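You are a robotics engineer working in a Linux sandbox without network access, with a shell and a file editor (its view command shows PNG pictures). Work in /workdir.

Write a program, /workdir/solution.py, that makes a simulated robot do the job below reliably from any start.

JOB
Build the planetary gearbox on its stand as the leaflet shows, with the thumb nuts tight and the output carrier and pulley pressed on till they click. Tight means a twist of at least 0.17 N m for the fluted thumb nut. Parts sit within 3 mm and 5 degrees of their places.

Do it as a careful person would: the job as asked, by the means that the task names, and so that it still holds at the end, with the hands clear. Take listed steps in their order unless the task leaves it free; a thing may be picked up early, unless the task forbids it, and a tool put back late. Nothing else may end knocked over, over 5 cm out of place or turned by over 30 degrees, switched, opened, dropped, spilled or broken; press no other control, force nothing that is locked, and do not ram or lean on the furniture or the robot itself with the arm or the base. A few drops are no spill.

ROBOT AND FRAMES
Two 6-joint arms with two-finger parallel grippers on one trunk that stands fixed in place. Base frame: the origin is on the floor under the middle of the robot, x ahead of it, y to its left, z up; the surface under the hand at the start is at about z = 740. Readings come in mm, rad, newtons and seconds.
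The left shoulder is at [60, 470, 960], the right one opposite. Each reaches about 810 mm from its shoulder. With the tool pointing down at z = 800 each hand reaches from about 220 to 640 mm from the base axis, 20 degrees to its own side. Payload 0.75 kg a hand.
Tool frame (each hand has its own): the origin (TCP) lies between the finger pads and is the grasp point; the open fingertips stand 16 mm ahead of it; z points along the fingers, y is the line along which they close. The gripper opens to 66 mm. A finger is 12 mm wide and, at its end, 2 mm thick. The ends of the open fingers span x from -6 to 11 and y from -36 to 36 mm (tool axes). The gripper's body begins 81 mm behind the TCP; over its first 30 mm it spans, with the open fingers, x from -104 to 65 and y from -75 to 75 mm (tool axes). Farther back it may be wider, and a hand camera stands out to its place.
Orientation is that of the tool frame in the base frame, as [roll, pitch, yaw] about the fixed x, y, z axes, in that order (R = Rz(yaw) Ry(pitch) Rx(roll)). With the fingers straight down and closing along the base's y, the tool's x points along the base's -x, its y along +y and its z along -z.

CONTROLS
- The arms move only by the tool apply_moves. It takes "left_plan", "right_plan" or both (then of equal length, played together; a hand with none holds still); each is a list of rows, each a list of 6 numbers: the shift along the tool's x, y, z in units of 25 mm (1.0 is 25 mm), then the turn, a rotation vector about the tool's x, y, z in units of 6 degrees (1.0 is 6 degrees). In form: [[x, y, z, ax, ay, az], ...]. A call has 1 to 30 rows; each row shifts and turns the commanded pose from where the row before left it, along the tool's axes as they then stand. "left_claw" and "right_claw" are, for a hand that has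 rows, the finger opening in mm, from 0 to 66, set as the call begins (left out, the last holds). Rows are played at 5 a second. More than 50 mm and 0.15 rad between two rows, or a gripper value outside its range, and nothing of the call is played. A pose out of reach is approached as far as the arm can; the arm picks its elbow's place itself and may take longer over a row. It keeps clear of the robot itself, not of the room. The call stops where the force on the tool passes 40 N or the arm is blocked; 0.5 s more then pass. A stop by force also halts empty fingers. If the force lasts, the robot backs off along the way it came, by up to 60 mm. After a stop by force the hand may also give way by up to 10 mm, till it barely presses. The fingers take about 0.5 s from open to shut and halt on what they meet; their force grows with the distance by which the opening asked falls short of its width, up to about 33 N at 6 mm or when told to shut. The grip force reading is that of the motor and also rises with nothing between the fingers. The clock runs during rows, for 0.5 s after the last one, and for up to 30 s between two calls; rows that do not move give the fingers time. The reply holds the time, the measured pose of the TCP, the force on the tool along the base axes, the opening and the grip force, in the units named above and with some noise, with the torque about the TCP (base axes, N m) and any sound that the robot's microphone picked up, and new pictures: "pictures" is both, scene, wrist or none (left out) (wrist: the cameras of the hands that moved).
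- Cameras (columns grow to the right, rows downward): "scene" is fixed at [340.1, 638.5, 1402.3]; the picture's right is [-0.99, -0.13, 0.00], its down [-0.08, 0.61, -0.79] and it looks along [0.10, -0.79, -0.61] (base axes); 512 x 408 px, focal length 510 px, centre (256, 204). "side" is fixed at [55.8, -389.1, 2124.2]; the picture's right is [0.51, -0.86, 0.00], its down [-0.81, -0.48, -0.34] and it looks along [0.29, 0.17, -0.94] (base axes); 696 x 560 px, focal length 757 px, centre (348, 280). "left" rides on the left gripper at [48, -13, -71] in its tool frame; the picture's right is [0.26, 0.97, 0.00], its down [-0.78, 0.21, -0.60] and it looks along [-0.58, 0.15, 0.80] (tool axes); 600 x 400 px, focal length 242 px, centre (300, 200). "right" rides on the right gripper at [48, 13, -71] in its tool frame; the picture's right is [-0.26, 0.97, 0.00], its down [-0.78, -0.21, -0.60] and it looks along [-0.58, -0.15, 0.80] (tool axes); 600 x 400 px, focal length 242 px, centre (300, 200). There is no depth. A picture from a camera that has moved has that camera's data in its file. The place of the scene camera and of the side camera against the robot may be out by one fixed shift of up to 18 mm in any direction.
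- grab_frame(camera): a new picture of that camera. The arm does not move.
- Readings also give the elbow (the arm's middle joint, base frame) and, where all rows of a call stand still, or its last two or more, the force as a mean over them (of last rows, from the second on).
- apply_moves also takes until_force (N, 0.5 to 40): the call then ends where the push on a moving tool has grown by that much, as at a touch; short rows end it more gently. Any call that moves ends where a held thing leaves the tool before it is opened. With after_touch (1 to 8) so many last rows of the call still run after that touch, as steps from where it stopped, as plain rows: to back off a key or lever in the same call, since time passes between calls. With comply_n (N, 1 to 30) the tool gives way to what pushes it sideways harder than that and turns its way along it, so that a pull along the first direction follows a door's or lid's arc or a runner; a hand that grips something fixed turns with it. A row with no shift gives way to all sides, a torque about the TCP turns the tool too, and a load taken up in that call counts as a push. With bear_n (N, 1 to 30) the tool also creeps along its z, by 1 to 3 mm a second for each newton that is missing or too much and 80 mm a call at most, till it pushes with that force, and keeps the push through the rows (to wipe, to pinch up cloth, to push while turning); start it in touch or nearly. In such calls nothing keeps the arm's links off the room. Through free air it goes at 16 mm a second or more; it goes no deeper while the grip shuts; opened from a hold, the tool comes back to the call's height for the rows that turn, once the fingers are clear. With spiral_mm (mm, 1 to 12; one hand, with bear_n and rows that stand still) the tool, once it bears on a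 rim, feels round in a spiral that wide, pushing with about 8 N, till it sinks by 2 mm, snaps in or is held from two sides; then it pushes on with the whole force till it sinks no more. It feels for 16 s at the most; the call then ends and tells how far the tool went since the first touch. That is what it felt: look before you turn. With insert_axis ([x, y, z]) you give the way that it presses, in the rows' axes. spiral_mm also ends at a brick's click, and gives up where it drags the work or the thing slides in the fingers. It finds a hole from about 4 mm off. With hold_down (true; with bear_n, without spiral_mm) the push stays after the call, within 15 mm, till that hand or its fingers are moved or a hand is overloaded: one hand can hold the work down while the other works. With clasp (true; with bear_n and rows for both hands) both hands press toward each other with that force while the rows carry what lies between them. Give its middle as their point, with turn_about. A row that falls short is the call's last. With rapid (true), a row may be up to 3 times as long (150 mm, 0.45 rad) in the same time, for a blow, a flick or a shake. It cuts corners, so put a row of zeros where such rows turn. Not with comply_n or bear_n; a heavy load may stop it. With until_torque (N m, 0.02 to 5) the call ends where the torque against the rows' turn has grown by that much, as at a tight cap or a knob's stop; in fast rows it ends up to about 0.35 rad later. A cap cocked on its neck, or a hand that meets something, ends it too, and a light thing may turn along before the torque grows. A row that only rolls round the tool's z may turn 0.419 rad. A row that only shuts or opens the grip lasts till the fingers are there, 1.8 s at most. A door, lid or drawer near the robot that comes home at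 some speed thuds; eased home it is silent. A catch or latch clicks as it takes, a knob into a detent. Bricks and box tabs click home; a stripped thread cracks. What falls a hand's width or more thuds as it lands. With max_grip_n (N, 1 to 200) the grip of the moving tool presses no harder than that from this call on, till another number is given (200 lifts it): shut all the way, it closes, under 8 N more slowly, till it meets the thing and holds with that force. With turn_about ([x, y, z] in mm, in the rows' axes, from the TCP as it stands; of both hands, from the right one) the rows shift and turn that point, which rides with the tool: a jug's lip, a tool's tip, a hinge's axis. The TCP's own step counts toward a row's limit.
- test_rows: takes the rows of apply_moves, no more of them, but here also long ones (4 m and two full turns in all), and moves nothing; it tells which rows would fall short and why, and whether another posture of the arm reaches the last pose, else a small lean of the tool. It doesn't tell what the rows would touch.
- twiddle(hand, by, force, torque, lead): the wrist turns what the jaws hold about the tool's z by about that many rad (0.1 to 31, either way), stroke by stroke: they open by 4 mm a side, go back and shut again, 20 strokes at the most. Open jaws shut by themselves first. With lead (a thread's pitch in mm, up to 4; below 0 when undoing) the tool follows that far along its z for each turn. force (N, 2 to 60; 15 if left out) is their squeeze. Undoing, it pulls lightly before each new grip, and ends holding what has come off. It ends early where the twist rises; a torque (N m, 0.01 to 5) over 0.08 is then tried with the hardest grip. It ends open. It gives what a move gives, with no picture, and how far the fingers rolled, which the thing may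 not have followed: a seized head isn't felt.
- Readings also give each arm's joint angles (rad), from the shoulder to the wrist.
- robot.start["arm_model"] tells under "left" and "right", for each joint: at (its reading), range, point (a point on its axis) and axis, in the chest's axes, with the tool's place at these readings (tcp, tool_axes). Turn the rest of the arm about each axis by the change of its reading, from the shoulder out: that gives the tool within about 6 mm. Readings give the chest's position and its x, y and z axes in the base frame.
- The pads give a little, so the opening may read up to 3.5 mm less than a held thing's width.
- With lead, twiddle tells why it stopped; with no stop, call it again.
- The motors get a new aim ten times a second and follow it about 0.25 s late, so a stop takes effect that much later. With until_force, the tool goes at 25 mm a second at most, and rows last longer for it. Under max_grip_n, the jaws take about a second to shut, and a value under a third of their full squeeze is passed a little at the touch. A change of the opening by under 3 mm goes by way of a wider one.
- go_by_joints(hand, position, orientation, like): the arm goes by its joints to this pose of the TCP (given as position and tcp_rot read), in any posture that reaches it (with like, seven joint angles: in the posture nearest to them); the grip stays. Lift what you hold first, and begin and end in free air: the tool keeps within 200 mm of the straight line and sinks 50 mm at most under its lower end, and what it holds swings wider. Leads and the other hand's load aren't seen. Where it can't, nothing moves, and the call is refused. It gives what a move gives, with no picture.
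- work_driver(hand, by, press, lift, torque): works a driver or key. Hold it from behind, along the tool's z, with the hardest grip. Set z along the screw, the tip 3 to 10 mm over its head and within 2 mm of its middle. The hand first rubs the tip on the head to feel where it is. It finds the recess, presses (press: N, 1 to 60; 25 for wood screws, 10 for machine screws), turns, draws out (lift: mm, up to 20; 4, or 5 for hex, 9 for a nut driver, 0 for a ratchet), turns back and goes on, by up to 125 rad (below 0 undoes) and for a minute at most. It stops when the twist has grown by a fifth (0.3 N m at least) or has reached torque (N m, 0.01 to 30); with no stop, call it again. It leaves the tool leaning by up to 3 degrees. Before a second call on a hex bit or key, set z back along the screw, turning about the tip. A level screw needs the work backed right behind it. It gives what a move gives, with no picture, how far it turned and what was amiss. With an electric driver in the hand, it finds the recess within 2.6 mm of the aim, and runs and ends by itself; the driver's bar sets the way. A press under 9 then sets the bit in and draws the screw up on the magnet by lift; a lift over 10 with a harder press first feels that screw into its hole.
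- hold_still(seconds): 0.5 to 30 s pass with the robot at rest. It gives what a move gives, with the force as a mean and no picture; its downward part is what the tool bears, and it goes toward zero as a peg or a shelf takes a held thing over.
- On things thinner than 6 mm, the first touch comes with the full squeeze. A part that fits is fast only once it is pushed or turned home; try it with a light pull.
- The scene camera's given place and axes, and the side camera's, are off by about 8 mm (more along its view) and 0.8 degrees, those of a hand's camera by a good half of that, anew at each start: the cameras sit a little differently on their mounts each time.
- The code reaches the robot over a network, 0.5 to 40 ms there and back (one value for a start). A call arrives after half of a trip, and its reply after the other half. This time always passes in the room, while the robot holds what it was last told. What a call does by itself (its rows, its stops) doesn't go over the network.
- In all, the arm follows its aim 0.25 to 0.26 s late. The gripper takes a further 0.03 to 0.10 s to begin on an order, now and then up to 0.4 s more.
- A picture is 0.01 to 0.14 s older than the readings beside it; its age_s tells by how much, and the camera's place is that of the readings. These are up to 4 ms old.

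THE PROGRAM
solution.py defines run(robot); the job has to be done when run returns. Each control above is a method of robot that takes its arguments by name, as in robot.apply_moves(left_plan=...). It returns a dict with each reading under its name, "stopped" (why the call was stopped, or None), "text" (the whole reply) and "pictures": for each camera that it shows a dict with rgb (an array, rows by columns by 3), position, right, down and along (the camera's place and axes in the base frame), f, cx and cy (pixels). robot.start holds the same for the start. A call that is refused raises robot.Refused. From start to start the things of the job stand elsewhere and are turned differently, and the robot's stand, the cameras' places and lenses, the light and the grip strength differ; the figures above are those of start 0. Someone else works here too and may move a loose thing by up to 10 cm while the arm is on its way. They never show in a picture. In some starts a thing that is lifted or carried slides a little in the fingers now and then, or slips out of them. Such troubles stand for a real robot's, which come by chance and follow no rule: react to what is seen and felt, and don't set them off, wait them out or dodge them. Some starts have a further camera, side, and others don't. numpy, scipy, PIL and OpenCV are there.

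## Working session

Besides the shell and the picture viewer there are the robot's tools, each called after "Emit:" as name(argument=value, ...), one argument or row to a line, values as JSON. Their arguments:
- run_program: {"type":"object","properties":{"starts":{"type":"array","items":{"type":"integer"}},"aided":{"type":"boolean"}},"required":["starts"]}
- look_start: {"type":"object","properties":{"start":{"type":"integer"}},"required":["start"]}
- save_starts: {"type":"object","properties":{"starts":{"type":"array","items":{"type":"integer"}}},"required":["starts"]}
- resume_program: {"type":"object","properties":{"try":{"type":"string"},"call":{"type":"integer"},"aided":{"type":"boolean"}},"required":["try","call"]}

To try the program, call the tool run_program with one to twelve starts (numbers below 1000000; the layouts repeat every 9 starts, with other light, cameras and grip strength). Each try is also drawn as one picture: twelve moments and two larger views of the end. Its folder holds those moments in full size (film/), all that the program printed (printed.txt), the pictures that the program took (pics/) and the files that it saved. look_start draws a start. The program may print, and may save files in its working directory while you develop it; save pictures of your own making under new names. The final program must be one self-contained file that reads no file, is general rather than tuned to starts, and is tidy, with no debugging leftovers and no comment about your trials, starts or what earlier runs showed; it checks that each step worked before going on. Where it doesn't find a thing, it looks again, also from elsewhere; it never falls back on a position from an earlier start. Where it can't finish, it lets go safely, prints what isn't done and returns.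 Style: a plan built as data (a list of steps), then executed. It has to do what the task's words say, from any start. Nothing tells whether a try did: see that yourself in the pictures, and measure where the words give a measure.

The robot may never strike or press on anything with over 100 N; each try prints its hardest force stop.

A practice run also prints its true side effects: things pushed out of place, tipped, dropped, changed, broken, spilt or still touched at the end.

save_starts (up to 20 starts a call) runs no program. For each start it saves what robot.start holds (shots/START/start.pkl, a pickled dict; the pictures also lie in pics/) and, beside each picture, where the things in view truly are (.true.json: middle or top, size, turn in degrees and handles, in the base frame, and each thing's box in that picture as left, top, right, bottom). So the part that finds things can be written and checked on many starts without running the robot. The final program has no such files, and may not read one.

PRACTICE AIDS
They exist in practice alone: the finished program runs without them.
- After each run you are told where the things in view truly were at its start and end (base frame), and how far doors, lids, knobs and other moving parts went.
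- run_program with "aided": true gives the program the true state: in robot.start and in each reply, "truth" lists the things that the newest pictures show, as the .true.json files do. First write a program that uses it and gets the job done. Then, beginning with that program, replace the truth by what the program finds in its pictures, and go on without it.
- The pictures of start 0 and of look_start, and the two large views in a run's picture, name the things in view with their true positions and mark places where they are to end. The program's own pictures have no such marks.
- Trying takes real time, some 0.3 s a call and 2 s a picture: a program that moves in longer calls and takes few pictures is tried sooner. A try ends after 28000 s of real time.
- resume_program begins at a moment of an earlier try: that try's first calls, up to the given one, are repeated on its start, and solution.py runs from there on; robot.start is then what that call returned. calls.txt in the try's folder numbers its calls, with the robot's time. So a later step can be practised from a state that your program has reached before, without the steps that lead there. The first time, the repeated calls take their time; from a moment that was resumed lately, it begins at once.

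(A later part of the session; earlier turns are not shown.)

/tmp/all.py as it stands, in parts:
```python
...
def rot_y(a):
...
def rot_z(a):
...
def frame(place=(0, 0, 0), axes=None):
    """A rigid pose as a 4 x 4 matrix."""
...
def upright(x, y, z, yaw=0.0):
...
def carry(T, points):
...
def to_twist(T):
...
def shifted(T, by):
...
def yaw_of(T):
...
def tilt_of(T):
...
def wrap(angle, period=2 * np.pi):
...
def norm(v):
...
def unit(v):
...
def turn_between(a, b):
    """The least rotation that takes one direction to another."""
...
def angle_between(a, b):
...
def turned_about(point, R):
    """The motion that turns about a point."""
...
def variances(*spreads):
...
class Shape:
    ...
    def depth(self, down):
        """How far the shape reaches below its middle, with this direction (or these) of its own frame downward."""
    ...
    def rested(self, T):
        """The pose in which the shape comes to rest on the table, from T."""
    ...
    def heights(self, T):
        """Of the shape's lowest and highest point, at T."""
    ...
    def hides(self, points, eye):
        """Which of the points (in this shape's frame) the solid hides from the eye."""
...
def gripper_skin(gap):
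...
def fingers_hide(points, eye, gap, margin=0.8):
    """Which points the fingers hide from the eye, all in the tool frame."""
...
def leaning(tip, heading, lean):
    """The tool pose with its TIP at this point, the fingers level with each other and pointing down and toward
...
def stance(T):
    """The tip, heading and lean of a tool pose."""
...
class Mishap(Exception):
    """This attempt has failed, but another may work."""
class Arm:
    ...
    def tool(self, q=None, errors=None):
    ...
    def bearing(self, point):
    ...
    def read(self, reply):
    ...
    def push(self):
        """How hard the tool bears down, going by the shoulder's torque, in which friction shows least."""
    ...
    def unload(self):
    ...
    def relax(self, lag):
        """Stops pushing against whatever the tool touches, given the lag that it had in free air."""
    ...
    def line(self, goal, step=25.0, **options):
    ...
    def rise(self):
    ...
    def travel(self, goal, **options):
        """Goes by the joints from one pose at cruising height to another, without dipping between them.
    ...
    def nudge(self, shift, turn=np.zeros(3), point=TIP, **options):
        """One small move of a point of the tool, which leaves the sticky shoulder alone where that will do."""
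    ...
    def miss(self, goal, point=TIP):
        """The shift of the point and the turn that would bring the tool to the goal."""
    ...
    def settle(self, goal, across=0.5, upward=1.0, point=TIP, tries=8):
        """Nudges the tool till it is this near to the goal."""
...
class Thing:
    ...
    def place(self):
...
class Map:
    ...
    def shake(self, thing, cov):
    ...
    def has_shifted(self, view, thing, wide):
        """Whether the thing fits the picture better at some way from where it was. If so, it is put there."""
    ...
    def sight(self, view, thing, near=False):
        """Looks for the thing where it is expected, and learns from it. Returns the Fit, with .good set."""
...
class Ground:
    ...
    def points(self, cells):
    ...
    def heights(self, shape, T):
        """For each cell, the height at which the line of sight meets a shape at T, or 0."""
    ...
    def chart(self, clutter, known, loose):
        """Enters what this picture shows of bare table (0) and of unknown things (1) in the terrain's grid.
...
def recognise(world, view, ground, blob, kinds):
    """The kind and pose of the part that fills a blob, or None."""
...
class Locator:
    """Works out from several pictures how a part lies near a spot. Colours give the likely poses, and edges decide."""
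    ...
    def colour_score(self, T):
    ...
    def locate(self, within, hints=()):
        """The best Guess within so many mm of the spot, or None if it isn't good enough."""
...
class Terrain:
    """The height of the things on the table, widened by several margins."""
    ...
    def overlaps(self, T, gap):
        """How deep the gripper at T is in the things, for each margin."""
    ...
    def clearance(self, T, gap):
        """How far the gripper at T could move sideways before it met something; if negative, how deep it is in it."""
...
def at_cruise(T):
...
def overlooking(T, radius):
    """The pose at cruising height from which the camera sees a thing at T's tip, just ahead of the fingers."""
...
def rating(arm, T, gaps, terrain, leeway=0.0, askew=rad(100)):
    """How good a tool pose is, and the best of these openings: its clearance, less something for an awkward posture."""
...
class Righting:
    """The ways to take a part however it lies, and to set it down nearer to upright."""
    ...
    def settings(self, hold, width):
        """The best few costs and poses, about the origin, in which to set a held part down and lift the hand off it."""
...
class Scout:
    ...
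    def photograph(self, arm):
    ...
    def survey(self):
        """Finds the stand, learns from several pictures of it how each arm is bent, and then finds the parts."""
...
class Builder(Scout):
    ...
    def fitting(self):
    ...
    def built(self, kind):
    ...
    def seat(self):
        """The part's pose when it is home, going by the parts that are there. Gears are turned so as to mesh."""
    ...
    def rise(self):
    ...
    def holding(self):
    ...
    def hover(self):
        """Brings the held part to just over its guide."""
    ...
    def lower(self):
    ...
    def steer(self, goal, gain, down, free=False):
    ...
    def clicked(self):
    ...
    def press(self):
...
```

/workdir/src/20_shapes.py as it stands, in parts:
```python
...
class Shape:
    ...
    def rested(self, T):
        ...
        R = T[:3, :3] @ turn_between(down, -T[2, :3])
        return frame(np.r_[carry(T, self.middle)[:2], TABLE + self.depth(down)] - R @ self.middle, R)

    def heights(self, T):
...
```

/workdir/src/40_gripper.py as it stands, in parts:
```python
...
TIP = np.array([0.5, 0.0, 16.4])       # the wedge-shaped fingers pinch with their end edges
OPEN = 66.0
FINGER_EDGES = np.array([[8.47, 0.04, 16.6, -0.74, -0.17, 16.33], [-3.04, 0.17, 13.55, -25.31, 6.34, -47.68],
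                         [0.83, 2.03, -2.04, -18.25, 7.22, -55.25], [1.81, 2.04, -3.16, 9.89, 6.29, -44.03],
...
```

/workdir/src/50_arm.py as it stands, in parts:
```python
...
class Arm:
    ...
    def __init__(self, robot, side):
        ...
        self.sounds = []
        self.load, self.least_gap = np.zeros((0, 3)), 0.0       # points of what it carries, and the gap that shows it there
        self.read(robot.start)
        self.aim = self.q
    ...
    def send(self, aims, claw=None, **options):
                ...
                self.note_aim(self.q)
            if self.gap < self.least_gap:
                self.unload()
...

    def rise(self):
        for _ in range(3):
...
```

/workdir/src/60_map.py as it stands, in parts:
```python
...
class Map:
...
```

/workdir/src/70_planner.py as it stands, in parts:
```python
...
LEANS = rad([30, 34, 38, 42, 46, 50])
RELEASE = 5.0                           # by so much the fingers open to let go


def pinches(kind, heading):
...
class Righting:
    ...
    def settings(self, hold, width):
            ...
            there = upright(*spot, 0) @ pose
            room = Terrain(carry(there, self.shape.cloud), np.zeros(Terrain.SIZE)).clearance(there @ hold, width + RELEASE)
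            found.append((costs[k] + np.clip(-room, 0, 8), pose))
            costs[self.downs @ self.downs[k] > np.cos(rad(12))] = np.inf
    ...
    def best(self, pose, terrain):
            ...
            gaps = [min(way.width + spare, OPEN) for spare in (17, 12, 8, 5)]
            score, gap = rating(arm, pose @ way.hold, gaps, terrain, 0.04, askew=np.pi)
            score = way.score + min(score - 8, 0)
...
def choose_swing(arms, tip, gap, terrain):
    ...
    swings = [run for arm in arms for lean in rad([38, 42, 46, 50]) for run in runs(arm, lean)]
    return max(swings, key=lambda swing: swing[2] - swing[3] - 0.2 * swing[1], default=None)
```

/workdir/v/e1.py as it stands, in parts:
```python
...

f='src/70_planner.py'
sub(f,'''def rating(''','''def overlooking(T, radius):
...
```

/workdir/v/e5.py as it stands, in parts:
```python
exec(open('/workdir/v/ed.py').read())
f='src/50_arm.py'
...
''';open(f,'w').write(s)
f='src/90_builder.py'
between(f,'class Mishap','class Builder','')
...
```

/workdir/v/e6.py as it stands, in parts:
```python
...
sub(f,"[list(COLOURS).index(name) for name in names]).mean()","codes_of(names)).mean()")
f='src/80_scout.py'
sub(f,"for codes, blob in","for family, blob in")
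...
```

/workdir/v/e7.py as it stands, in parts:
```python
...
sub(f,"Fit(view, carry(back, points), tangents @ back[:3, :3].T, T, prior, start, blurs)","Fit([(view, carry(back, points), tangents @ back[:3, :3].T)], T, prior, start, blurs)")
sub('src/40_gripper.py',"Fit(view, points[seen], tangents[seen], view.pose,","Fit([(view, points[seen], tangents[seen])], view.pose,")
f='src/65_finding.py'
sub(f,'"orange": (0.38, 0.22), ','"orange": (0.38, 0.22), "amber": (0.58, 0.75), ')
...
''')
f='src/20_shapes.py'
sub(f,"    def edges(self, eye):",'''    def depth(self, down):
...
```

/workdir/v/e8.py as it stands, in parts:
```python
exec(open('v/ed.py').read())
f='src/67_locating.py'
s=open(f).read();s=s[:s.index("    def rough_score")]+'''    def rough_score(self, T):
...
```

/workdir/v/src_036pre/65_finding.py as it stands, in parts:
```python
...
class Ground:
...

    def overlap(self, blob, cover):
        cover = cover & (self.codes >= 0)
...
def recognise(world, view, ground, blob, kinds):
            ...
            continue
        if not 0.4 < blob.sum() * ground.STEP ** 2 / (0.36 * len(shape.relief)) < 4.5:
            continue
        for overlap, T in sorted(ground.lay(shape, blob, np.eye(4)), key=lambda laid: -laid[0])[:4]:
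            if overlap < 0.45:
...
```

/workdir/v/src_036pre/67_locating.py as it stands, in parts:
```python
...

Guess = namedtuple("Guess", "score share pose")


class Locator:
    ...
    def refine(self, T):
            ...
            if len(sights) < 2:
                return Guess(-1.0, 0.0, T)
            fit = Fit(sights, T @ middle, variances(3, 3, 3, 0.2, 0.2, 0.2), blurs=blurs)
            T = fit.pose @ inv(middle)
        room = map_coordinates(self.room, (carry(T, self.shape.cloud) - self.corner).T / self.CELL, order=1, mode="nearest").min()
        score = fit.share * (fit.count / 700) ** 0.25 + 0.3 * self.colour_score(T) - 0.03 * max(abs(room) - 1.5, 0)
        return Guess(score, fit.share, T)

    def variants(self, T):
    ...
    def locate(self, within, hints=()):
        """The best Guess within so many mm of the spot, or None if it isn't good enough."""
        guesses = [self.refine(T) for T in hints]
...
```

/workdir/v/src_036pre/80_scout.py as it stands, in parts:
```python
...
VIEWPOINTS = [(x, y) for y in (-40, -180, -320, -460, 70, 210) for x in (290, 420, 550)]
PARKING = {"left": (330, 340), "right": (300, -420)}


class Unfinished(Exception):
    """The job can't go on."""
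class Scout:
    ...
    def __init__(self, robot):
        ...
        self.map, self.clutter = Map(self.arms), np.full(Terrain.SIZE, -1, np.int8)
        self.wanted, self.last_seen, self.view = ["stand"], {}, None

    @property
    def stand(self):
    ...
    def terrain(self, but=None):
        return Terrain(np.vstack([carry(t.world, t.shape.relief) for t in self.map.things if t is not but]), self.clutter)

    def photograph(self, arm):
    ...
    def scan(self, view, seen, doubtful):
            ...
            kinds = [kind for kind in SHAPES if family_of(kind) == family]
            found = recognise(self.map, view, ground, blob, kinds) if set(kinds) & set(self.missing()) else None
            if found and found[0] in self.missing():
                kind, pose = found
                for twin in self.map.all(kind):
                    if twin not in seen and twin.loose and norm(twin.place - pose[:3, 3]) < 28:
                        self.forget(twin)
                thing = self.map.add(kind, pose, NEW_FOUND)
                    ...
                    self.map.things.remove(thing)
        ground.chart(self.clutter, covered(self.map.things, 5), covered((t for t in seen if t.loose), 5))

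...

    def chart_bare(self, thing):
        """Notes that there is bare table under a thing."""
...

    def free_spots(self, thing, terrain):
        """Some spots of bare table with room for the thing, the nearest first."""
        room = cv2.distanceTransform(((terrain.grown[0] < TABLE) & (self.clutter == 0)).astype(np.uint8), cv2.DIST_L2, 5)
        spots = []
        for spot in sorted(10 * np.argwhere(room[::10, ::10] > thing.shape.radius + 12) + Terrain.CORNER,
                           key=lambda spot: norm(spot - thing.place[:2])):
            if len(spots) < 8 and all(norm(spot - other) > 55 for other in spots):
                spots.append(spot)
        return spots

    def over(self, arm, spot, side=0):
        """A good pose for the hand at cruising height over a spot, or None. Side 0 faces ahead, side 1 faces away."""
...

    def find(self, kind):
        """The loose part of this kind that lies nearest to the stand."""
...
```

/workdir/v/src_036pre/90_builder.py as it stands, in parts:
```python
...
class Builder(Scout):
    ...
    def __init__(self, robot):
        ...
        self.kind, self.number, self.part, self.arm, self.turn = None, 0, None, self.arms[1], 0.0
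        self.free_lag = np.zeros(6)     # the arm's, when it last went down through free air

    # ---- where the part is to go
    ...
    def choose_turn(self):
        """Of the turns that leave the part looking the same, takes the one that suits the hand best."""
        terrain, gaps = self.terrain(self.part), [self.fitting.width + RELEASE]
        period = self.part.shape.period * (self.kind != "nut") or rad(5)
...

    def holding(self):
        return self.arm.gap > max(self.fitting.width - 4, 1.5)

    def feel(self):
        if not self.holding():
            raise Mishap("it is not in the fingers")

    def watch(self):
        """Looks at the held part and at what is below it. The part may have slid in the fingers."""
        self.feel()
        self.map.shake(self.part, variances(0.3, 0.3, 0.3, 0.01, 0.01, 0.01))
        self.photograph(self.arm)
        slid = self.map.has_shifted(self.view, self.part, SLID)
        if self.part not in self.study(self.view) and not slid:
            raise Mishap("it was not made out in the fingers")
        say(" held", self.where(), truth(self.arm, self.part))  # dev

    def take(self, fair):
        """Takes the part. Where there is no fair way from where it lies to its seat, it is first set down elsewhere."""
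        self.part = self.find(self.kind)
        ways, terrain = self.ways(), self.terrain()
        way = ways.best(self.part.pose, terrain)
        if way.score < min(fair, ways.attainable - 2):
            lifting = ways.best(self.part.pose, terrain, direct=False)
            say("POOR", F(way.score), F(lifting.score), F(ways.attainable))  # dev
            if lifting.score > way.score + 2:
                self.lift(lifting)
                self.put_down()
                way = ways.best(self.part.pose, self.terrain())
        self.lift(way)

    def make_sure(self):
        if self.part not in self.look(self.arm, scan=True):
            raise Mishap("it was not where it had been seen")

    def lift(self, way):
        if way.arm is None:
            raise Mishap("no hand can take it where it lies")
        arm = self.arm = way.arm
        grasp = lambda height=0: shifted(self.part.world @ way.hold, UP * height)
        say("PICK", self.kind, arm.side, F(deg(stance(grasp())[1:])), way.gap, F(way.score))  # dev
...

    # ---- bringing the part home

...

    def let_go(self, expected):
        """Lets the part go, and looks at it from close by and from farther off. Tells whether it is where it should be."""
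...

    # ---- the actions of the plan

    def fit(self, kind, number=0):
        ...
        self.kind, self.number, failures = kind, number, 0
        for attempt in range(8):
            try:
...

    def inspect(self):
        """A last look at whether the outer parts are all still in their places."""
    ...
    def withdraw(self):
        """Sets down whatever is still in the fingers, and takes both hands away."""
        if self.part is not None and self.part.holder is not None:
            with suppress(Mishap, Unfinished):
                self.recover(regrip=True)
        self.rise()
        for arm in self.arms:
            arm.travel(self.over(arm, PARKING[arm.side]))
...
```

```bash
cd /workdir && cat > /tmp/e3.py <<'EOF'
exec(open('/workdir/v/ed.py').read())
sub('70_planner','''            room = Terrain(carry(there, self.shape.cloud), np.zeros(Terrain.SIZE)).clearance(there @ hold, width + RELEASE)
''','''            itself = Terrain(carry(there, self.shape.cloud), np.zeros(Terrain.SIZE))
            room = itself.clearance(there @ hold @ BACKED_OUT, width + RELEASE)
''')
sub('70_planner','''to let go
''','''to let go
BACKED_OUT = frame(-22 * UP)            # and so they leave a part that has been turned over
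''')
sub('70_planner','terrain, 0.04, askew','terrain, 0.035, askew')
# ---- locator
sub('67_locating','''            T = fit.pose @ inv(middle)
''','''            T = fit.pose @ inv(middle)
        rest = self.shape.rested(T)
        stable = norm(carry(rest, self.shape.middle) - fit.pose[:3, 3]) < 3 and angle_between(rest[2, :3], T[2, :3]) < rad(9)
''')
sub('67_locating','''        score = fit.share * (fit.count / 700) ** 0.25 + 0.3 * self.colour_score(T) - 0.03 * max(abs(room) - 1.5, 0)
        return Guess(score, fit.share, T)
''','''        score = fit.share * (fit.count / 700) ** 0.25 + 0.3 * self.colour_score(T)
        return Guess(score + (0.05 if stable else -0.03 * max(abs(room) - 1.5, 0)), fit.share, rest if stable else T)
''')
sub('67_locating','''"""The best Guess within so many mm of the spot, or None if it isn't good enough."""''','''"""The best Guess within so many mm of the spot."""''')
sub('67_locating','default=None)','default=NO_GUESS)')
sub('67_locating','return Guess(-1.0, 0.0, T)','return NO_GUESS._replace(pose=T)')
sub('67_locating','''"score share pose")
''','''"score share pose")
NO_GUESS = Guess(-1.0, 0.0, None)
''')
# ---- scout
sub('80_scout','''PARKING = {"left": (330, 340), "right": (300, -420)}
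''','''PARKING = {"left": (330, 340), "right": (300, -420)}
STIRRED = variances(0.2, 0.2, 0.1, 0.002, 0.002, 0.04)
LOCATED = variances(2, 2, 2, 0.06, 0.06, 0.1)
''')
sub('80_scout','''        self.wanted, self.last_seen, self.view = ["stand"], {}, None
''','''        self.wanted, self.last_seen, self.view = ["stand"], {}, None
        self.fallen, self.suspects = {}, []     # the last poses of parts that fell, and the spots where they may be
''')
sub('80_scout','''        return Terrain(np.vstack([carry(t.world, t.shape.relief) for t in self.map.things if t is not but]), self.clutter)
''','''        points = [carry(t.world, t.shape.relief if t.built_in else t.shape.cloud) for t in self.map.things if t is not but]
        return Terrain(np.vstack(points), self.clutter)

    def stir(self, times=1):
        """Allows for the parts on the stand having been jogged."""
        for thing in self.map.things:
            if thing.built_in and thing is not self.stand:
                self.map.shake(thing, times * STIRRED)
''')
sub('80_scout','''            found = recognise(self.map, view, ground, blob, kinds) if set(kinds) & set(self.missing()) else None
            if found and found[0] in self.missing():
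''','''            found = recognise(self.map, view, ground, blob, kinds) if set(kinds) & set(self.missing()) else None
            if found is None or found[0] in self.fallen:
                spot = ground.points(np.argwhere(blob).mean(0))[:2]
                self.suspects += [(kind, spot) for kind in kinds if kind in self.fallen and ground.may_be(SHAPES[kind], blob)]
            elif found[0] in self.missing():
''')
sub('80_scout','''        ground.chart(self.clutter,''','''        if not self.fallen:
            ground.chart(self.clutter,''')
sub('80_scout','''covered(self.map.things, 5), covered((t for t in seen if t.loose), 5))''','''covered(self.map.things, 5), covered((t for t in seen if t.loose), 5))''')
sub('65_finding','''        if not 0.4 < blob.sum() * ground.STEP ** 2 / (0.36 * len(shape.relief)) < 4.5:
            continue
''','''        if not ground.may_be(shape, blob):
            continue
''')
sub('65_finding','''    def overlap(self, blob, cover):''','''    def may_be(self, shape, blob):
        return 0.4 < blob.sum() * self.STEP ** 2 / (0.36 * len(shape.relief)) < 4.5

    def overlap(self, blob, cover):''')
sub('80_scout','''    def chart_bare(self, thing):''','''    def lose(self, thing):
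        """Notes that a part may have fallen, and may now lie any way up."""
        self.fallen[thing.kind] = thing.world
        if thing in self.map.things:
            self.forget(thing)
        thing.holder, thing.built_in = None, False

    def chart_bare(self, thing):''')
between('80_scout','    def free_spots(','    def over(','''    def free_spots(self, thing, terrain):
        """Some spots of bare table with room for the thing: near to it, and in good reach of both hands."""
        room = cv2.distanceTransform(((terrain.grown[0] < TABLE) & (self.clutter == 0)).astype(np.uint8), cv2.DIST_L2, 5)
        free, spots = 10 * np.argwhere(room[::10, ::10] > thing.shape.radius + 14) + Terrain.CORNER, []
        for near, count in ((thing.place[:2], 4), ((420, 0.4 * thing.place[1]), 9)):
            for spot in sorted(free, key=lambda spot: norm(spot - near)):
                if len(spots) < count and all(norm(spot - other) > 55 for other in spots):
                    spots.append(spot)
        return spots

''')
s=open('/workdir/src/80_scout.py').read();s=s[:s.index('    def find(self, kind):')]+'''    def vantages(self, points, heights, count):
        """Hands and poses, with the tips at one of these heights, that show some points well and from all sides."""
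        middle, terrain, options = points.mean(0), self.terrain(), []
        around_it = [(t.shape, inv(t.world)) for t in self.map.things if norm(t.place - middle) < 160]
        for arm, height, turn, lean, back, aside in product(self.arms, heights, rad([-70, -35, 8, 35, 70]), rad([18, 32, 46]),
                                                            (-0.45, -0.1, 0.25, 0.6), (-0.6, 0, 0.6)):
            heading, scale = arm.bearing(middle) + turn, height + 95 - middle[2]
            T = leaning(np.r_[middle[:2], height] - scale * rot_z(heading) @ [back, aside, 0], heading, lean)
            way_up, local = carry(T, arm.eye()[:3, 3]) - middle, carry(inv(T @ arm.eye()), points)
            if unit(way_up)[2] > 0.7 and rating(arm, T, [OPEN], terrain)[0] > 9:
                shown = (abs(local[:, :2]) < [1.0, 0.7] * local[:, 2:]).all(1)
                shown &= ~fingers_hide(carry(inv(T), points), arm.eye()[:3, 3], OPEN, margin=5)
                for shape, back_to in around_it:
                    shown &= ~shape.hides(carry(back_to, points), carry(back_to, middle + way_up))
                options.append((2 * shown.mean() - norm(way_up) / 150, unit(way_up), arm, T))
        chosen = []

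        def worth(option):
            novelty = min([angle_between(option[1], other[1]) for other in chosen], default=0)
            return option[0] + 2 * min(novelty, 0.75) + 0.2 * any(option[2] is other[2] for other in chosen)

        while options and len(chosen) < count:
            chosen.append(max(options, key=worth))
        return sorted((option[2:] for option in chosen), key=lambda pair: (pair[0].side, stance(pair[1])[1]))

    def tour(self, points, heights, count):
        """Takes so many pictures of some points."""
        views = []
        for arm, T in self.vantages(points, heights, count):
            self.go(arm, at_cruise(T), claw=OPEN)
            if carry(T, TIP)[2] < CRUISE - 5:
                arm.line(T)
            self.look(arm, scan=True)
            views.append(self.view)
            say("VIEW", arm.side, F(carry(T, TIP), 0), F(deg(stance(T)[1:]), 0))  # dev
            arm.rise()
        return views

    def examine(self, kind, spot, within):
        """Looks for a fallen part within so many mm of a spot, first from afar and then from close by.
        Returns the Guess and the pictures."""
        shape, hints = SHAPES[kind], [T for T in [self.fallen[kind]] if norm(T[:2, 3] - spot) < within]
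        area = [np.r_[spot, TABLE + 0.4 * within] + rot_z(a) @ [0.6 * within, 0, 0] for a in range(6)]
        views = self.tour(np.array(area), [CRUISE], 3 + int(within / 40))
        guess = Locator(self.map, views, kind, spot).locate(within, hints)
        say("FAR", kind, F(spot, 0), self.told(kind, guess))  # dev
        if guess.score > 0.3:
            top = shape.heights(guess.pose)[1]
            close = self.tour(carry(guess.pose, shape.cloud[::len(shape.cloud) // 40]), np.minimum(top + np.array([22, 50, 85]), CRUISE), 3)
            views = views[::2] + close
            guess = Locator(self.map, views, kind, carry(guess.pose, shape.middle)[:2]).locate(shape.radius, [guess.pose])
            say("CLOSE", kind, self.told(kind, guess))  # dev
        return guess, views

    def hunt(self, kind):
        """Finds a fallen part: where it fell, or at one of the patches of its colour that nothing else explains."""
        fell_at, tried, results = self.fallen[kind][:2, 3], [], []

        def found():
            while all(guess.score < 0.7 for guess, _ in results):
                spots = [spot for k, spot in self.suspects if k == kind and all(norm(spot - other) > 35 for other in tried)]
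                if not spots or len(tried) > 7:
                    return False
                tried.append(min(spots, key=lambda spot: norm(spot - fell_at)))
                results.append(self.examine(kind, tried[-1], 30 + SHAPES[kind].radius / 2))
            return True

        self.suspects = []
        self.stir(times=9)
        if norm(fell_at - self.stand.place[:2]) < 110:
            results.append(self.examine(kind, self.stand.place[:2], 100))
        else:
            self.tour(np.r_[fell_at, TABLE][None], [CRUISE], 1)
        self.search(found, lambda spot: -norm(np.add(spot, (70, 0)) - fell_at))
        guess, views = max(results, key=lambda result: result[0].score, default=(NO_GUESS, []))
        if guess.score < 0.5:
            raise Unfinished(f"the {kind} was not found again")
        del self.fallen[kind]
        return self.enter(kind, guess.pose, views)

    def enter(self, kind, pose, views):
        """Puts a part that has been located on the map."""
        shape = SHAPES[kind]
        if shape.reversible and pose[2, 2] < 0:
            pose = pose @ frame(shape.top * UP, rot_y(np.pi))
        thing = self.map.add(kind, pose, LOCATED)
        if thing.standing:
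            self.map.put(thing, upright(*pose[:2, 3], TABLE, yaw_of(pose)), LOCATED * np.diag([1, 1, 1e-3, 1e-3, 1e-3, 1]))
        for view in views:
            self.study(view)
        say("ENTER", kind, self.told(kind, Guess(0, 0, thing.pose)))  # dev
        return thing

    def find(self, kind):
        """A part of this kind that has fallen, or else the loose one that lies nearest to the stand."""
        loose = lambda: [t for t in self.map.all(kind) if t.loose]
        last = self.last_seen.get(kind, self.stand.place[:2])
        if kind not in self.fallen and not self.search(loose, lambda spot: -norm(np.add(spot, (70, 0)) - last)):
            self.fallen[kind] = upright(*last, TABLE)
        if kind in self.fallen:
            return self.hunt(kind)
        return min(loose(), key=lambda t: (t.standing, norm(t.place - self.stand.place)))
'''
open('/workdir/src/80_scout.py','w').write(s)
EOF
./py /tmp/e3.py; cat >> x/dev_head.py <<'EOF'
def _told(self,kind,g):
    if g.pose is None: return 'none'
    sh=SHAPES[kind];c=carry(g.pose,[0,0,sh.top/2]);st=self.stand.place;c0=c-st+np.array([535,-90,740] if st[0]<560 else [585,-40,740])
    ts=[t for k,kw,o in REC[0].log[-40:] for t in o.get('truth',[]) if NAMES.get(t['name'])==kind] if REC else []
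    t=min(ts[::-1],key=lambda t:round(norm(np.array(t['centre'])-c0)/8),default=None)
    return f"score {g.score:.2f}/{g.share:.2f} at {F(c0,0)} tilt {deg(tilt_of(g.pose)):.0f}"+(f" truth {F(t['centre'],0)} tilt {t.get('tilt')}" if t else '')
Scout.told=_told
EOF
```

```text
(no output)
```

```bash
cd /workdir && cat > /tmp/e4.py <<'EOF'
exec(open('/workdir/v/ed.py').read())
sub('20_shapes','''        return frame(np.r_[carry(T, self.middle)[:2], TABLE + self.depth(down)] - R @ self.middle, R)
''','''        return self.face_up(frame(np.r_[carry(T, self.middle)[:2], TABLE + self.depth(down)] - R @ self.middle, R))

    def face_up(self, T):
        """Of two poses that look alike, the one that is nearer to upright."""
        return T @ frame(self.top * UP, rot_y(np.pi)) if self.reversible and T[2, 2] < 0 else T
''')
sub('67_locating','angle_between(rest[2, :3], T[2, :3]) < rad(9)','angle_between(rest[2, :3], self.shape.face_up(T)[2, :3]) < rad(9)')
sub('80_scout','''        shape = SHAPES[kind]
        if shape.reversible and pose[2, 2] < 0:
            pose = pose @ frame(shape.top * UP, rot_y(np.pi))
        thing = self.map.add(kind, pose, LOCATED)
        if thing.standing:
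            self.map.put(thing, upright(*pose[:2, 3], TABLE, yaw_of(pose)), LOCATED * np.diag([1, 1, 1e-3, 1e-3, 1e-3, 1]))
''','''        thing = self.map.add(kind, SHAPES[kind].face_up(pose), LOCATED)
        if thing.standing:
            self.map.put(thing, upright(*thing.place[:2], TABLE, yaw_of(thing.pose)), np.minimum(LOCATED, NEW_FOUND))
''')
sub('80_scout','''            if found is None or found[0] in self.fallen:
''','''            if found is None or found[0] in self.fallen or found[0] not in self.missing():
''')
sub('80_scout','''            elif found[0] in self.missing():
''','''            else:
''')
sub('80_scout','''    def lose(self, thing):
        """Notes that a part may have fallen, and may now lie any way up."""
        self.fallen[thing.kind] = thing.world
        if thing in self.map.things:
            self.forget(thing)
        thing.holder, thing.built_in = None, False
''','''    def lose(self, thing, *likely):
        """Notes that a part may have fallen, and may now lie any way up. It may be at one of the likely poses."""
        thing.pose, thing.holder, thing.built_in = thing.world, None, False
        self.fallen[thing.kind] = [thing.pose, *likely]
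        if thing in self.map.things:
            self.forget(thing)
''')
sub('80_scout',"self.fallen, self.suspects = {}, []     # the last poses of parts that fell, and the spots where they may be","self.fallen, self.suspects = {}, []     # likely poses of the parts that fell, and other spots where they may be")
sub('80_scout','[T for T in [self.fallen[kind]] if','[T for T in self.fallen[kind] if')
sub('80_scout','fell_at, tried, results = self.fallen[kind][:2, 3], [], []','fell_at, tried, results = self.fallen[kind][0][:2, 3], [], []')
sub('80_scout','''            self.tour(np.r_[fell_at, TABLE][None], [CRUISE], 1)
''','''            self.suspects.append((kind, fell_at))
''')
sub('80_scout','self.fallen[kind] = upright(*last, TABLE)','self.fallen[kind] = [upright(*last, TABLE)]')
# ---- builder
sub('90_builder','STIRRED = variances(0.2, 0.2, 0.1, 0.002, 0.002, 0.04)\n','')
sub('90_builder','''        self.free_lag = np.zeros(6)     # the arm's, when it last went down through free air
''','''        self.width, self.direct = 0.0, False    # of the part between the fingers, and whether it is held so as to be fitted
        self.free_lag = np.zeros(6)             # the arm's, when it last went down through free air
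''')
sub('90_builder','self.terrain(self.part), [self.fitting.width + RELEASE]','self.terrain(self.part), [self.width + RELEASE]')
between('90_builder','    def rise(self):','    # ---- bringing the part home','''    def holding(self):
        return self.part is not None and self.part.holder is not None and self.arm.gap > EMPTY

    def feel(self):
        if not self.holding():
            raise Mishap("it is not in the fingers")
        self.width = np.clip(self.width, self.arm.gap, self.arm.gap + 3.5)

    def glance(self):
        """Looks at the held part, which may have slid in the fingers, and at what is below. Tells if it was made out."""
        self.feel()
        self.map.shake(self.part, variances(0.3, 0.3, 0.3, 0.01, 0.01, 0.01))
        self.photograph(self.arm)
        slid = self.map.has_shifted(self.view, self.part, SLID)
        seen = self.part in self.study(self.view)
        self.arm.load = carry(self.part.pose, self.part.shape.hull)
        say(" held", seen, self.where(), truth(self.arm, self.part))  # dev
        return seen or slid

    def watch(self):
        if not self.glance():
            raise Mishap("it was not made out in the fingers")

    def take(self, fair):
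        """Takes the part, unless it has fallen into its place. Where there is no fair way from where it lies
        to its seat, it is first set down otherwise."""
        self.direct = False
        for _ in range(6):
            self.part = self.find(self.kind)
            ways, terrain, pose = self.ways(), self.terrain(), self.part.pose
            if self.at_home():
                return
            way = ways.best(pose, terrain) if tilt_of(pose) < rad(60) else NO_WAY
            if way.score > min(fair, ways.attainable - 2):
                break
            lifting = ways.best(pose, terrain, direct=False) if self.part.standing else NO_WAY
            if lifting.score < 3:
                lifting = max(lifting, Righting(self.arms, self.kind).best(pose, terrain), key=lambda way: way.score)
            say("POOR", F(way.score), F(lifting.score), F(ways.attainable))  # dev
            if lifting.score <= way.score + 2:
                break
            fair -= 2 * self.part.standing
            self.lift(lifting, terrain)
            self.put_down()
        else:
            raise Mishap("it could not be set upright")
        self.direct = True
        self.lift(way, terrain)

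    def reach_for(self, way, terrain):
        """Brings the open fingers round the part, by sight. A part that stands may have been moved meanwhile."""
        arm, shape = self.arm, self.part.shape
        grasp = lambda height=0: shifted(self.part.world @ way.hold, UP * height)
        tip, _, lean = stance(grasp())
        plain = self.part.standing and rad(15) < lean < rad(55)

        def make_sure():
            if self.part not in self.look(arm, scan=plain) and plain:
                raise Mishap("it was not where it had been seen")

        say("PICK", self.kind, arm.side, F(deg(stance(grasp())[1:])), "roll", F(deg(grasp()[2, 1])), way.width, way.gap, F(way.score))  # dev
        if plain:
            self.go(arm, overlooking(grasp(), shape.radius), claw=way.gap)
            make_sure()
        self.go(arm, at_cruise(grasp()), claw=None if plain else way.gap)
        above = max(shape.heights(self.part.world)[1] - tip[2], terrain.overlaps(grasp(), way.gap)[-1]) + 14
        for height in np.linspace(above, 3, int(above / 36) + 2)[:-1]:
            arm.line(grasp(height), step=25 if height == above else 8)
            make_sure()
            arm.settle(grasp(height), 2 if plain else 1, 8, tries=3)
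        arm.line(grasp(3), step=8)
        make_sure()
        arm.settle(grasp(), 0.7, 0.8)

    def lift(self, way, terrain):
        if way.arm is None:
            raise Mishap("no hand can take it where it lies")
        arm, self.arm, self.width = way.arm, way.arm, way.width
        self.reach_for(way, terrain)
        in_hand, point = inv(arm.tool()) @ self.part.world, carry(way.hold, TIP)
        arm.rest(claw=0)
        if arm.gap < EMPTY or abs(arm.gap + 1.5 - way.width) > 6:
            say("GAP", arm.gap)  # dev
            arm.rest(claw=way.gap)
            self.lose(self.part)
            raise Mishap("the fingers did not close on it")
        line = in_hand[:3, :3] @ way.line
        in_hand = turned_about(carry(in_hand, point), turn_between(line, np.array([0, 1, 0]))) @ in_hand
        if self.part.standing:
            self.chart_bare(self.part)
        self.map.put(self.part, shifted(in_hand, [0, -carry(in_hand, point)[1], 0]), variances(1, 1, 1, 0.04, 0.04, 0.06), arm)
        arm.load = carry(self.part.pose, self.part.shape.hull)
        arm.line(shifted(arm.tool(), UP * 30), step=10)
        self.watch()
        arm.rise()

    def choose_place(self):
        """How to set the held part on the table: as near to upright as can be, and so that it can be taken well."""
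        ways, righting, hold, options = self.ways(), Righting(self.arms, self.kind), inv(self.part.pose), []
        for (cost, setting), spot, yaw in product(righting.settings(hold, self.width), self.free_spots(self.part, ways.terrain),
                                                  rad(np.arange(0, 360, 15))):
            pose = upright(*spot, 0, yaw) @ setting
            score, _ = rating(self.arm, pose @ hold, [self.width + RELEASE], ways.terrain, askew=np.pi)
            options.append((min(score, 7) - 2 * cost - norm(spot - self.part.place[:2]) / 150, pose))
        best, place, tried = -np.inf, None, []
        for score, pose in sorted(options, key=lambda option: -option[0]):
            if score <= best or len(tried) > 70:
                break
            rest = self.part.shape.rested(pose)
            stands = tilt_of(rest) < rad(5)
            if all(norm(to_twist(inv(rest) @ other) / np.repeat([40, 0.2 if stands else 0.5], 3)) > 1 for other in tried):
                tried.append(rest)
                score += np.clip((ways.best(rest, ways.terrain).score - 9) if stands else
                                 (righting.best(rest, ways.terrain).score - 7), -15, 0)
                if score > best:
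                    best, place = score, pose
        if place is None:
            raise Unfinished(f"there is no room to set the {self.kind} down")
        say("PUT DOWN", F(best), F(place[:2, 3]), "tilt", F(deg([tilt_of(place), tilt_of(self.part.shape.rested(place))])), F(deg(stance(place @ hold)[1:])), len(tried))  # dev
        return place

    def put_down(self):
        """Sets the part on a free spot of the table. How it comes to rest there remains to be seen."""
        arm, shape = self.arm, self.part.shape
        for _ in range(3):
            held = self.part.pose
            there = self.choose_place() @ inv(held)
            self.go(arm, at_cruise(there))
            self.glance()
            if norm(to_twist(inv(held) @ self.part.pose)[3:]) < rad(7):
                break
        goal = lambda height: shifted(there, UP * (TABLE + height - shape.heights(there @ self.part.pose)[0]))
        arm.line(goal(30))
        self.glance()
        arm.line(goal(7), step=8)
        self.free_lag = arm.lag()
        for _ in range(10):
            clear = shape.heights(self.part.world)[0] - TABLE
            if clear < -2 or arm.push() > 4:
                break
            self.steer(goal(0), 0.5, 2, free=clear > 2)
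        self.release()
        self.lose(self.part, shape.rested(self.part.world))
        arm.line(arm.tool() @ BACKED_OUT, step=8)
        arm.rise()

    def release(self):
        self.arm.relax(self.free_lag)
        self.arm.unload()
        self.arm.rest(claw=self.width + RELEASE)

''')
between('90_builder','    def let_go(self, expected):','    # ---- the actions of the plan','''    def tamp(self):
        """Pushes a part home with the fingertips, astride the shaft, in case it has stuck askew."""
        self.arm.line(shifted(self.arm.tool(), UP * 10), step=8)
        self.arm.rest(claw=16)
        over_it = self.arm.tool()
        for _ in range(10):
            if self.arm.push() > 7:
                break
            shift, turn = self.arm.miss(over_it)
            self.arm.nudge(np.r_[0.5 * shift[:2], -2], 0.5 * turn)
        say("tamped", F(self.arm.push()), F(stance(self.arm.tool())[0][2] - self.seat()[2, 3]))  # dev
        self.arm.relax(self.free_lag)

    def let_go(self):
        """Lets the part go, and looks at it from close by and from farther off. Tells whether it is where it should be."""
        self.release()
        self.map.put(self.part, self.resting_place(), LEFT_ALONE)
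        self.stir()
        if self.kind == "bearing":
            self.tamp()
        left_at = self.arm.tool()
        self.arm.line(shifted(left_at, UP * 25), step=8)
        self.photograph(self.arm)
        self.map.has_shifted(self.view, self.part, SLID)
        seen = self.part in self.study(self.view)
        say("near", self.kind, seen, self.where())  # dev
        self.arm.rise()
        self.arm.travel(overlooking(shifted(left_at, rot_z(stance(left_at)[1]) @ [-30, 0, 0]), 25))
        seen |= self.part in self.look(self.arm)
        say("PLACED", self.kind, seen, self.where(), truth(self.arm, self.part))  # dev
        return seen and self.in_place()

    def resting_place(self):
        """Where the part comes to rest when it is let go on its guide."""
        return shifted(self.seat(), UP * self.fitting.let_go * (self.kind == "nut"))

    def in_place(self):
        off = self.part.place - self.resting_place()[:3, 3]
        return norm(off[:2]) < 2.5 and -self.fitting.let_go - 3 < off[2] < 2.8 and tilt_of(self.part.pose) < rad(5)

    def at_home(self):
        """Whether a part that was let fall needs nothing more."""
        shape = self.part.shape
        askew = shape.turns and self.kind != "nut" and abs(wrap(yaw_of(self.part.pose) - yaw_of(self.seat()), shape.period))
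        return self.in_place() and askew < rad(2) + 1 / shape.radius and (self.kind not in SNAP_ON or self.clicked())

    def recover(self, regrip):
        """Gets the hand back to cruising height, and the map to say what is known of the part."""
        if self.holding():
            self.arm.rise()
            if regrip:
                self.put_down()
            return
        self.arm.unload()
        if self.part.holder is not None: say("LOST at", F(self.part.place))  # dev
        if not self.part.standing:
            self.lose(self.part, self.resting_place())
        elif self.part in self.map.things:
            self.forget(self.part)
        self.arm.rise()
        self.arm.rest(claw=OPEN)
        self.look(self.arm, scan=True)

    def bring_home(self):
        self.arm.sounds.clear()
        self.hover()
        self.lower()
        if self.kind in SNAP_ON:
            self.press()
        if self.kind in ("carrier", "output"):
            self.square_up()
        if not self.let_go() and not self.clicked():
            raise Mishap("it did not stay where it was put")

''')
between('90_builder','        for attempt in range(8):','    def inspect(self):','''        for attempt in range(12):
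            try:
                if attempt:
                    self.recover(regrip=failures > 1 or not self.direct)
                if not self.holding():
                    failures = 0
                    self.take(fair=5.5 - attempt / 2)
                    mark(self, f"{kind}{number}_picked")  # dev
                if self.part.holder is not None:
                    self.bring_home()
                break
            except Mishap as mishap:
                reason, failures = mishap, failures + 1
                say("MISHAP", mishap); mark(self, f"{kind}{number}_mishap{attempt}")  # dev
        else:
            raise Unfinished(f"the {kind} could not be fitted ({reason})")
        self.part.built_in = True

    def tighten(self, kind, number):
        """Screws down the nut that stands on this stud. If it comes off, it is put on again."""
        self.kind, self.number, self.turn = kind, number, 0.0
        for attempt in range(4):
            if attempt:
                self.lose(self.part, self.resting_place())
                self.fit(kind, number)
            self.part = min(self.built(kind), key=lambda nut: norm(nut.place - self.seat()[:3, 3]))
            wrench = Wrench(self)
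            self.arm = wrench.arm
            try:
                return wrench.screw_down()
            except Mishap as mishap:
                reason = mishap
                say("MISHAP", mishap); mark(self, f"{kind}{number}_off{attempt}")  # dev
            finally:
                self.arm.line(shifted(self.arm.tool(), UP * 25), step=8)
                self.arm.rise()
        raise Unfinished(f"a nut could not be screwed down ({reason})")

''')
sub('90_builder','''        if self.part is not None and self.part.holder is not None:
            with suppress(Mishap, Unfinished):
                self.recover(regrip=True)
        self.rise()
''','''        if self.holding():
            with suppress(Mishap, Unfinished):
                self.recover(regrip=True)
        self.arm.unload()
        self.arm.rise()
''')
sub('50_arm','''        self.load, self.least_gap = np.zeros((0, 3)), 0.0       # points of what it carries, and the gap that shows it there
''','''        self.load = np.zeros((0, 3))    # points of what it carries
''')
sub('50_arm','if self.gap < self.least_gap:','if len(self.load) and self.gap < EMPTY:')
sub('50_arm','self.load, self.least_gap = np.zeros((0, 3)), 0.0\n','self.load = np.zeros((0, 3))\n')
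sub('40_gripper','OPEN = 66.0\n','OPEN, EMPTY = 66.0, 1.5                # the widest gap, and the least that shows something between the fingers\n')
EOF
./py /tmp/e4.py; grep -n "self.rise\|least_gap\|fitting.width" src/*; grep -h " held" runs/034_start2[0-3]/notes.txt | awk '{for(i=1;i<=NF;i++) if($i=="gap") print $(i+1)}' | sort -n | awk '{printf "%s ", $1}' | tr ' ' '\n' | uniq -c | awk '{printf "%s:%s ", $2,$1}'
```

```text
4.2:5 4.4:4 4.5:5 4.6:3 5.3:5 5.5:5 5.7:24 8.2:6 8.4:1 8.7:10 8.8:5 9.1:5 9.2:5 13.4:21 13.5:5 13.7:25 13.8:30 14.0:16 15.6:5 15.8:5 22.4:1 22.8:21 23.0:10 24.3:1 24.7:4 24.8:10 25.0:6 27.0:5 27.2:5 35.0:15 
```

```bash
cd /workdir && sed -i 's/abs(arm.gap + 1.5 - way.width) > 6/abs(arm.gap + 1 - way.width) > 6/' src/90_builder.py && cat > x/a.py <<'EOF'
KINDS={0:'motor nut pulley',1:'ring planet collar',2:'carrier sun bearing',3:'output nut motor',4:'bridge pulley planet',5:'motor carrier nut',6:'ring output sun',7:'bridge nut pulley',8:'carrier planet output'}
_seat=Builder.seat
def _fake(self):
    try: return _seat(self)
    except IndexError: return shifted(self.stand.pose,UP*(self.fitting.seat+30))
Builder.seat=_fake
def get(job):
    for attempt in range(6):
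        try:
            if attempt: job.recover(regrip=True)
            job.take(5.5-attempt/2);return True
        except Mishap as e: say('MISHAP',e);mark(job,f'{job.kind}_mishap{REC[0].n}')
def main(job):
    s=start_no(job);rng=np.random.default_rng(s+100);job.survey()
    for kind in KINDS[s%9].split():
        job.kind,job.number=kind,0
        try:
            get(job);arm=job.arm
            spots=job.free_spots(job.part,job.terrain(job.part));spot=spots[rng.integers(4,len(spots))]
            for _ in range(200):
                T=leaning(np.r_[spot,CRUISE],rng.uniform(-3.14,3.14),rad(rng.uniform(-70,-25)))
                if rating(arm,T,[OPEN],job.terrain(job.part),askew=np.pi)[0]>9: break
            job.go(arm,T);low=min(job.part.shape.heights(job.part.world)[0],carry(arm.tool(),gripper_skin(OPEN))[:,2].min())-TABLE
            arm.line(shifted(arm.tool(),-UP*max(low-rng.uniform(50,110),0)))
            arm.unload();arm.rest(claw=OPEN);arm.rest(3,claw=0);say('DROP',kind);n=REC[0].n
            job.recover(False);mark(job,f'{kind}_dropped')
            ok=get(job);say('RESULT',kind,ok,REC[0].n-n,truth(job.arm,job.part));print(kind,ok,REC[0].n-n)
            if ok: job.put_down();job.find(kind)
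        except (Unfinished,Mishap) as e:
            say('RESULT',kind,e);print(kind,e);job.fallen.clear();job.wanted=[]
            if job.holding(): job.arm.unload();job.arm.rest(claw=OPEN);job.lose(job.part);job.fallen.clear()
    job.withdraw()
EOF
./py build.py x/keys.py x/a.py && cat > v/t9.py <<'EOF'
from dev import *
job,L=load_job('034_start18','survey')
for a in job.arms: a.mount=a.mount
st=job.stand.place[:2]
t0=time.time()
for spot,within in((st,100),(np.array([450,-200]),40),(np.array([740,-300]),40)):
    area=np.array([np.r_[spot, TABLE + 0.4 * within] + rot_z(a) @ [0.6 * within, 0, 0] for a in range(6)])
    for arm,T in job.vantages(area,[CRUISE],3+int(within/40)): print(arm.side,F(carry(T,TIP),0),F(deg(stance(T)[1:]),0),'eye',F(carry(T,arm.eye()[:3,3])-area.mean(0),0))
    print(time.time()-t0)
t=job.map.all('nut')[0];P=carry(t.world,t.shape.cloud[::len(t.shape.cloud)//40]);job.map.things.remove(t)
for arm,T in job.vantages(P,755+np.array([22,50,85]),3): print(arm.side,F(carry(T,TIP),0),F(deg(stance(T)[1:]),0),'eye',F(carry(T,arm.eye()[:3,3])-P.mean(0),0))
print(time.time()-t0)
job.kind='sun';job.part=job.map.all('sun')[0];job.arm=job.arms[1];job.width=14.6
Builder.seat=lambda self: shifted(self.stand.pose,UP*90)
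for lean in (40,-45):
    job.part.pose=inv(leaning([0,0,14.5],0.3,rad(lean)));job.part.holder=job.arm
    job.choose_place();print(NOTES[-1],time.time()-t0)
job.part.pose=inv(leaning([0,0,4],0.3,rad(45)))@frame([0,0,18.6],rot_y(np.pi));job.choose_place();print(NOTES[-1],time.time()-t0)
EOF
./py v/t9.py
```

```text
left 490 -45 905 -42 32 eye -38 43 216
left 511 60 905 -15 18 eye 1 143 214
left 403 -49 905 -15 46 eye -149 46 213
right 546 -65 905 47 46 eye 1 -15 221
right 623 -244 905 74 46 eye 93 -197 221
0.35788965225219727
right 469 -213 905 -35 46 eye -13 -4 245
right 329 -115 905 -35 46 eye -152 95 245
right 302 -345 905 -0 46 eye -180 -156 245
right 486 -341 905 105 46 eye 56 -170 245
0.6983001232147217
right 602 -247 905 -21 46 eye -171 54 245
right 762 -290 905 22 46 eye -4 -13 245
right 658 -490 905 22 46 eye -107 -213 245
right 683 -322 905 22 46 eye -83 -45 245
0.9186453819274902
right 647 -399 777 -32 46 eye -96 48 125
right 720 -431 777 38 46 eye -10 -21 125
right 651 -484 777 38 46 eye -78 -74 125
1.534651279449463
[0] PUT DOWN 7.0 550.0 -460.0 tilt 0.0 0.0 17.2 40.0 1 3.9268321990966797
[0] PUT DOWN 7.0 560.0 -470.0 tilt 0.0 0.0 122.2 -45.0 1 6.260931015014648
[0] PUT DOWN -0.4 546.6 -453.5 tilt 89.6 90.0 117.7 -45.4 1 8.759415626525879
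```

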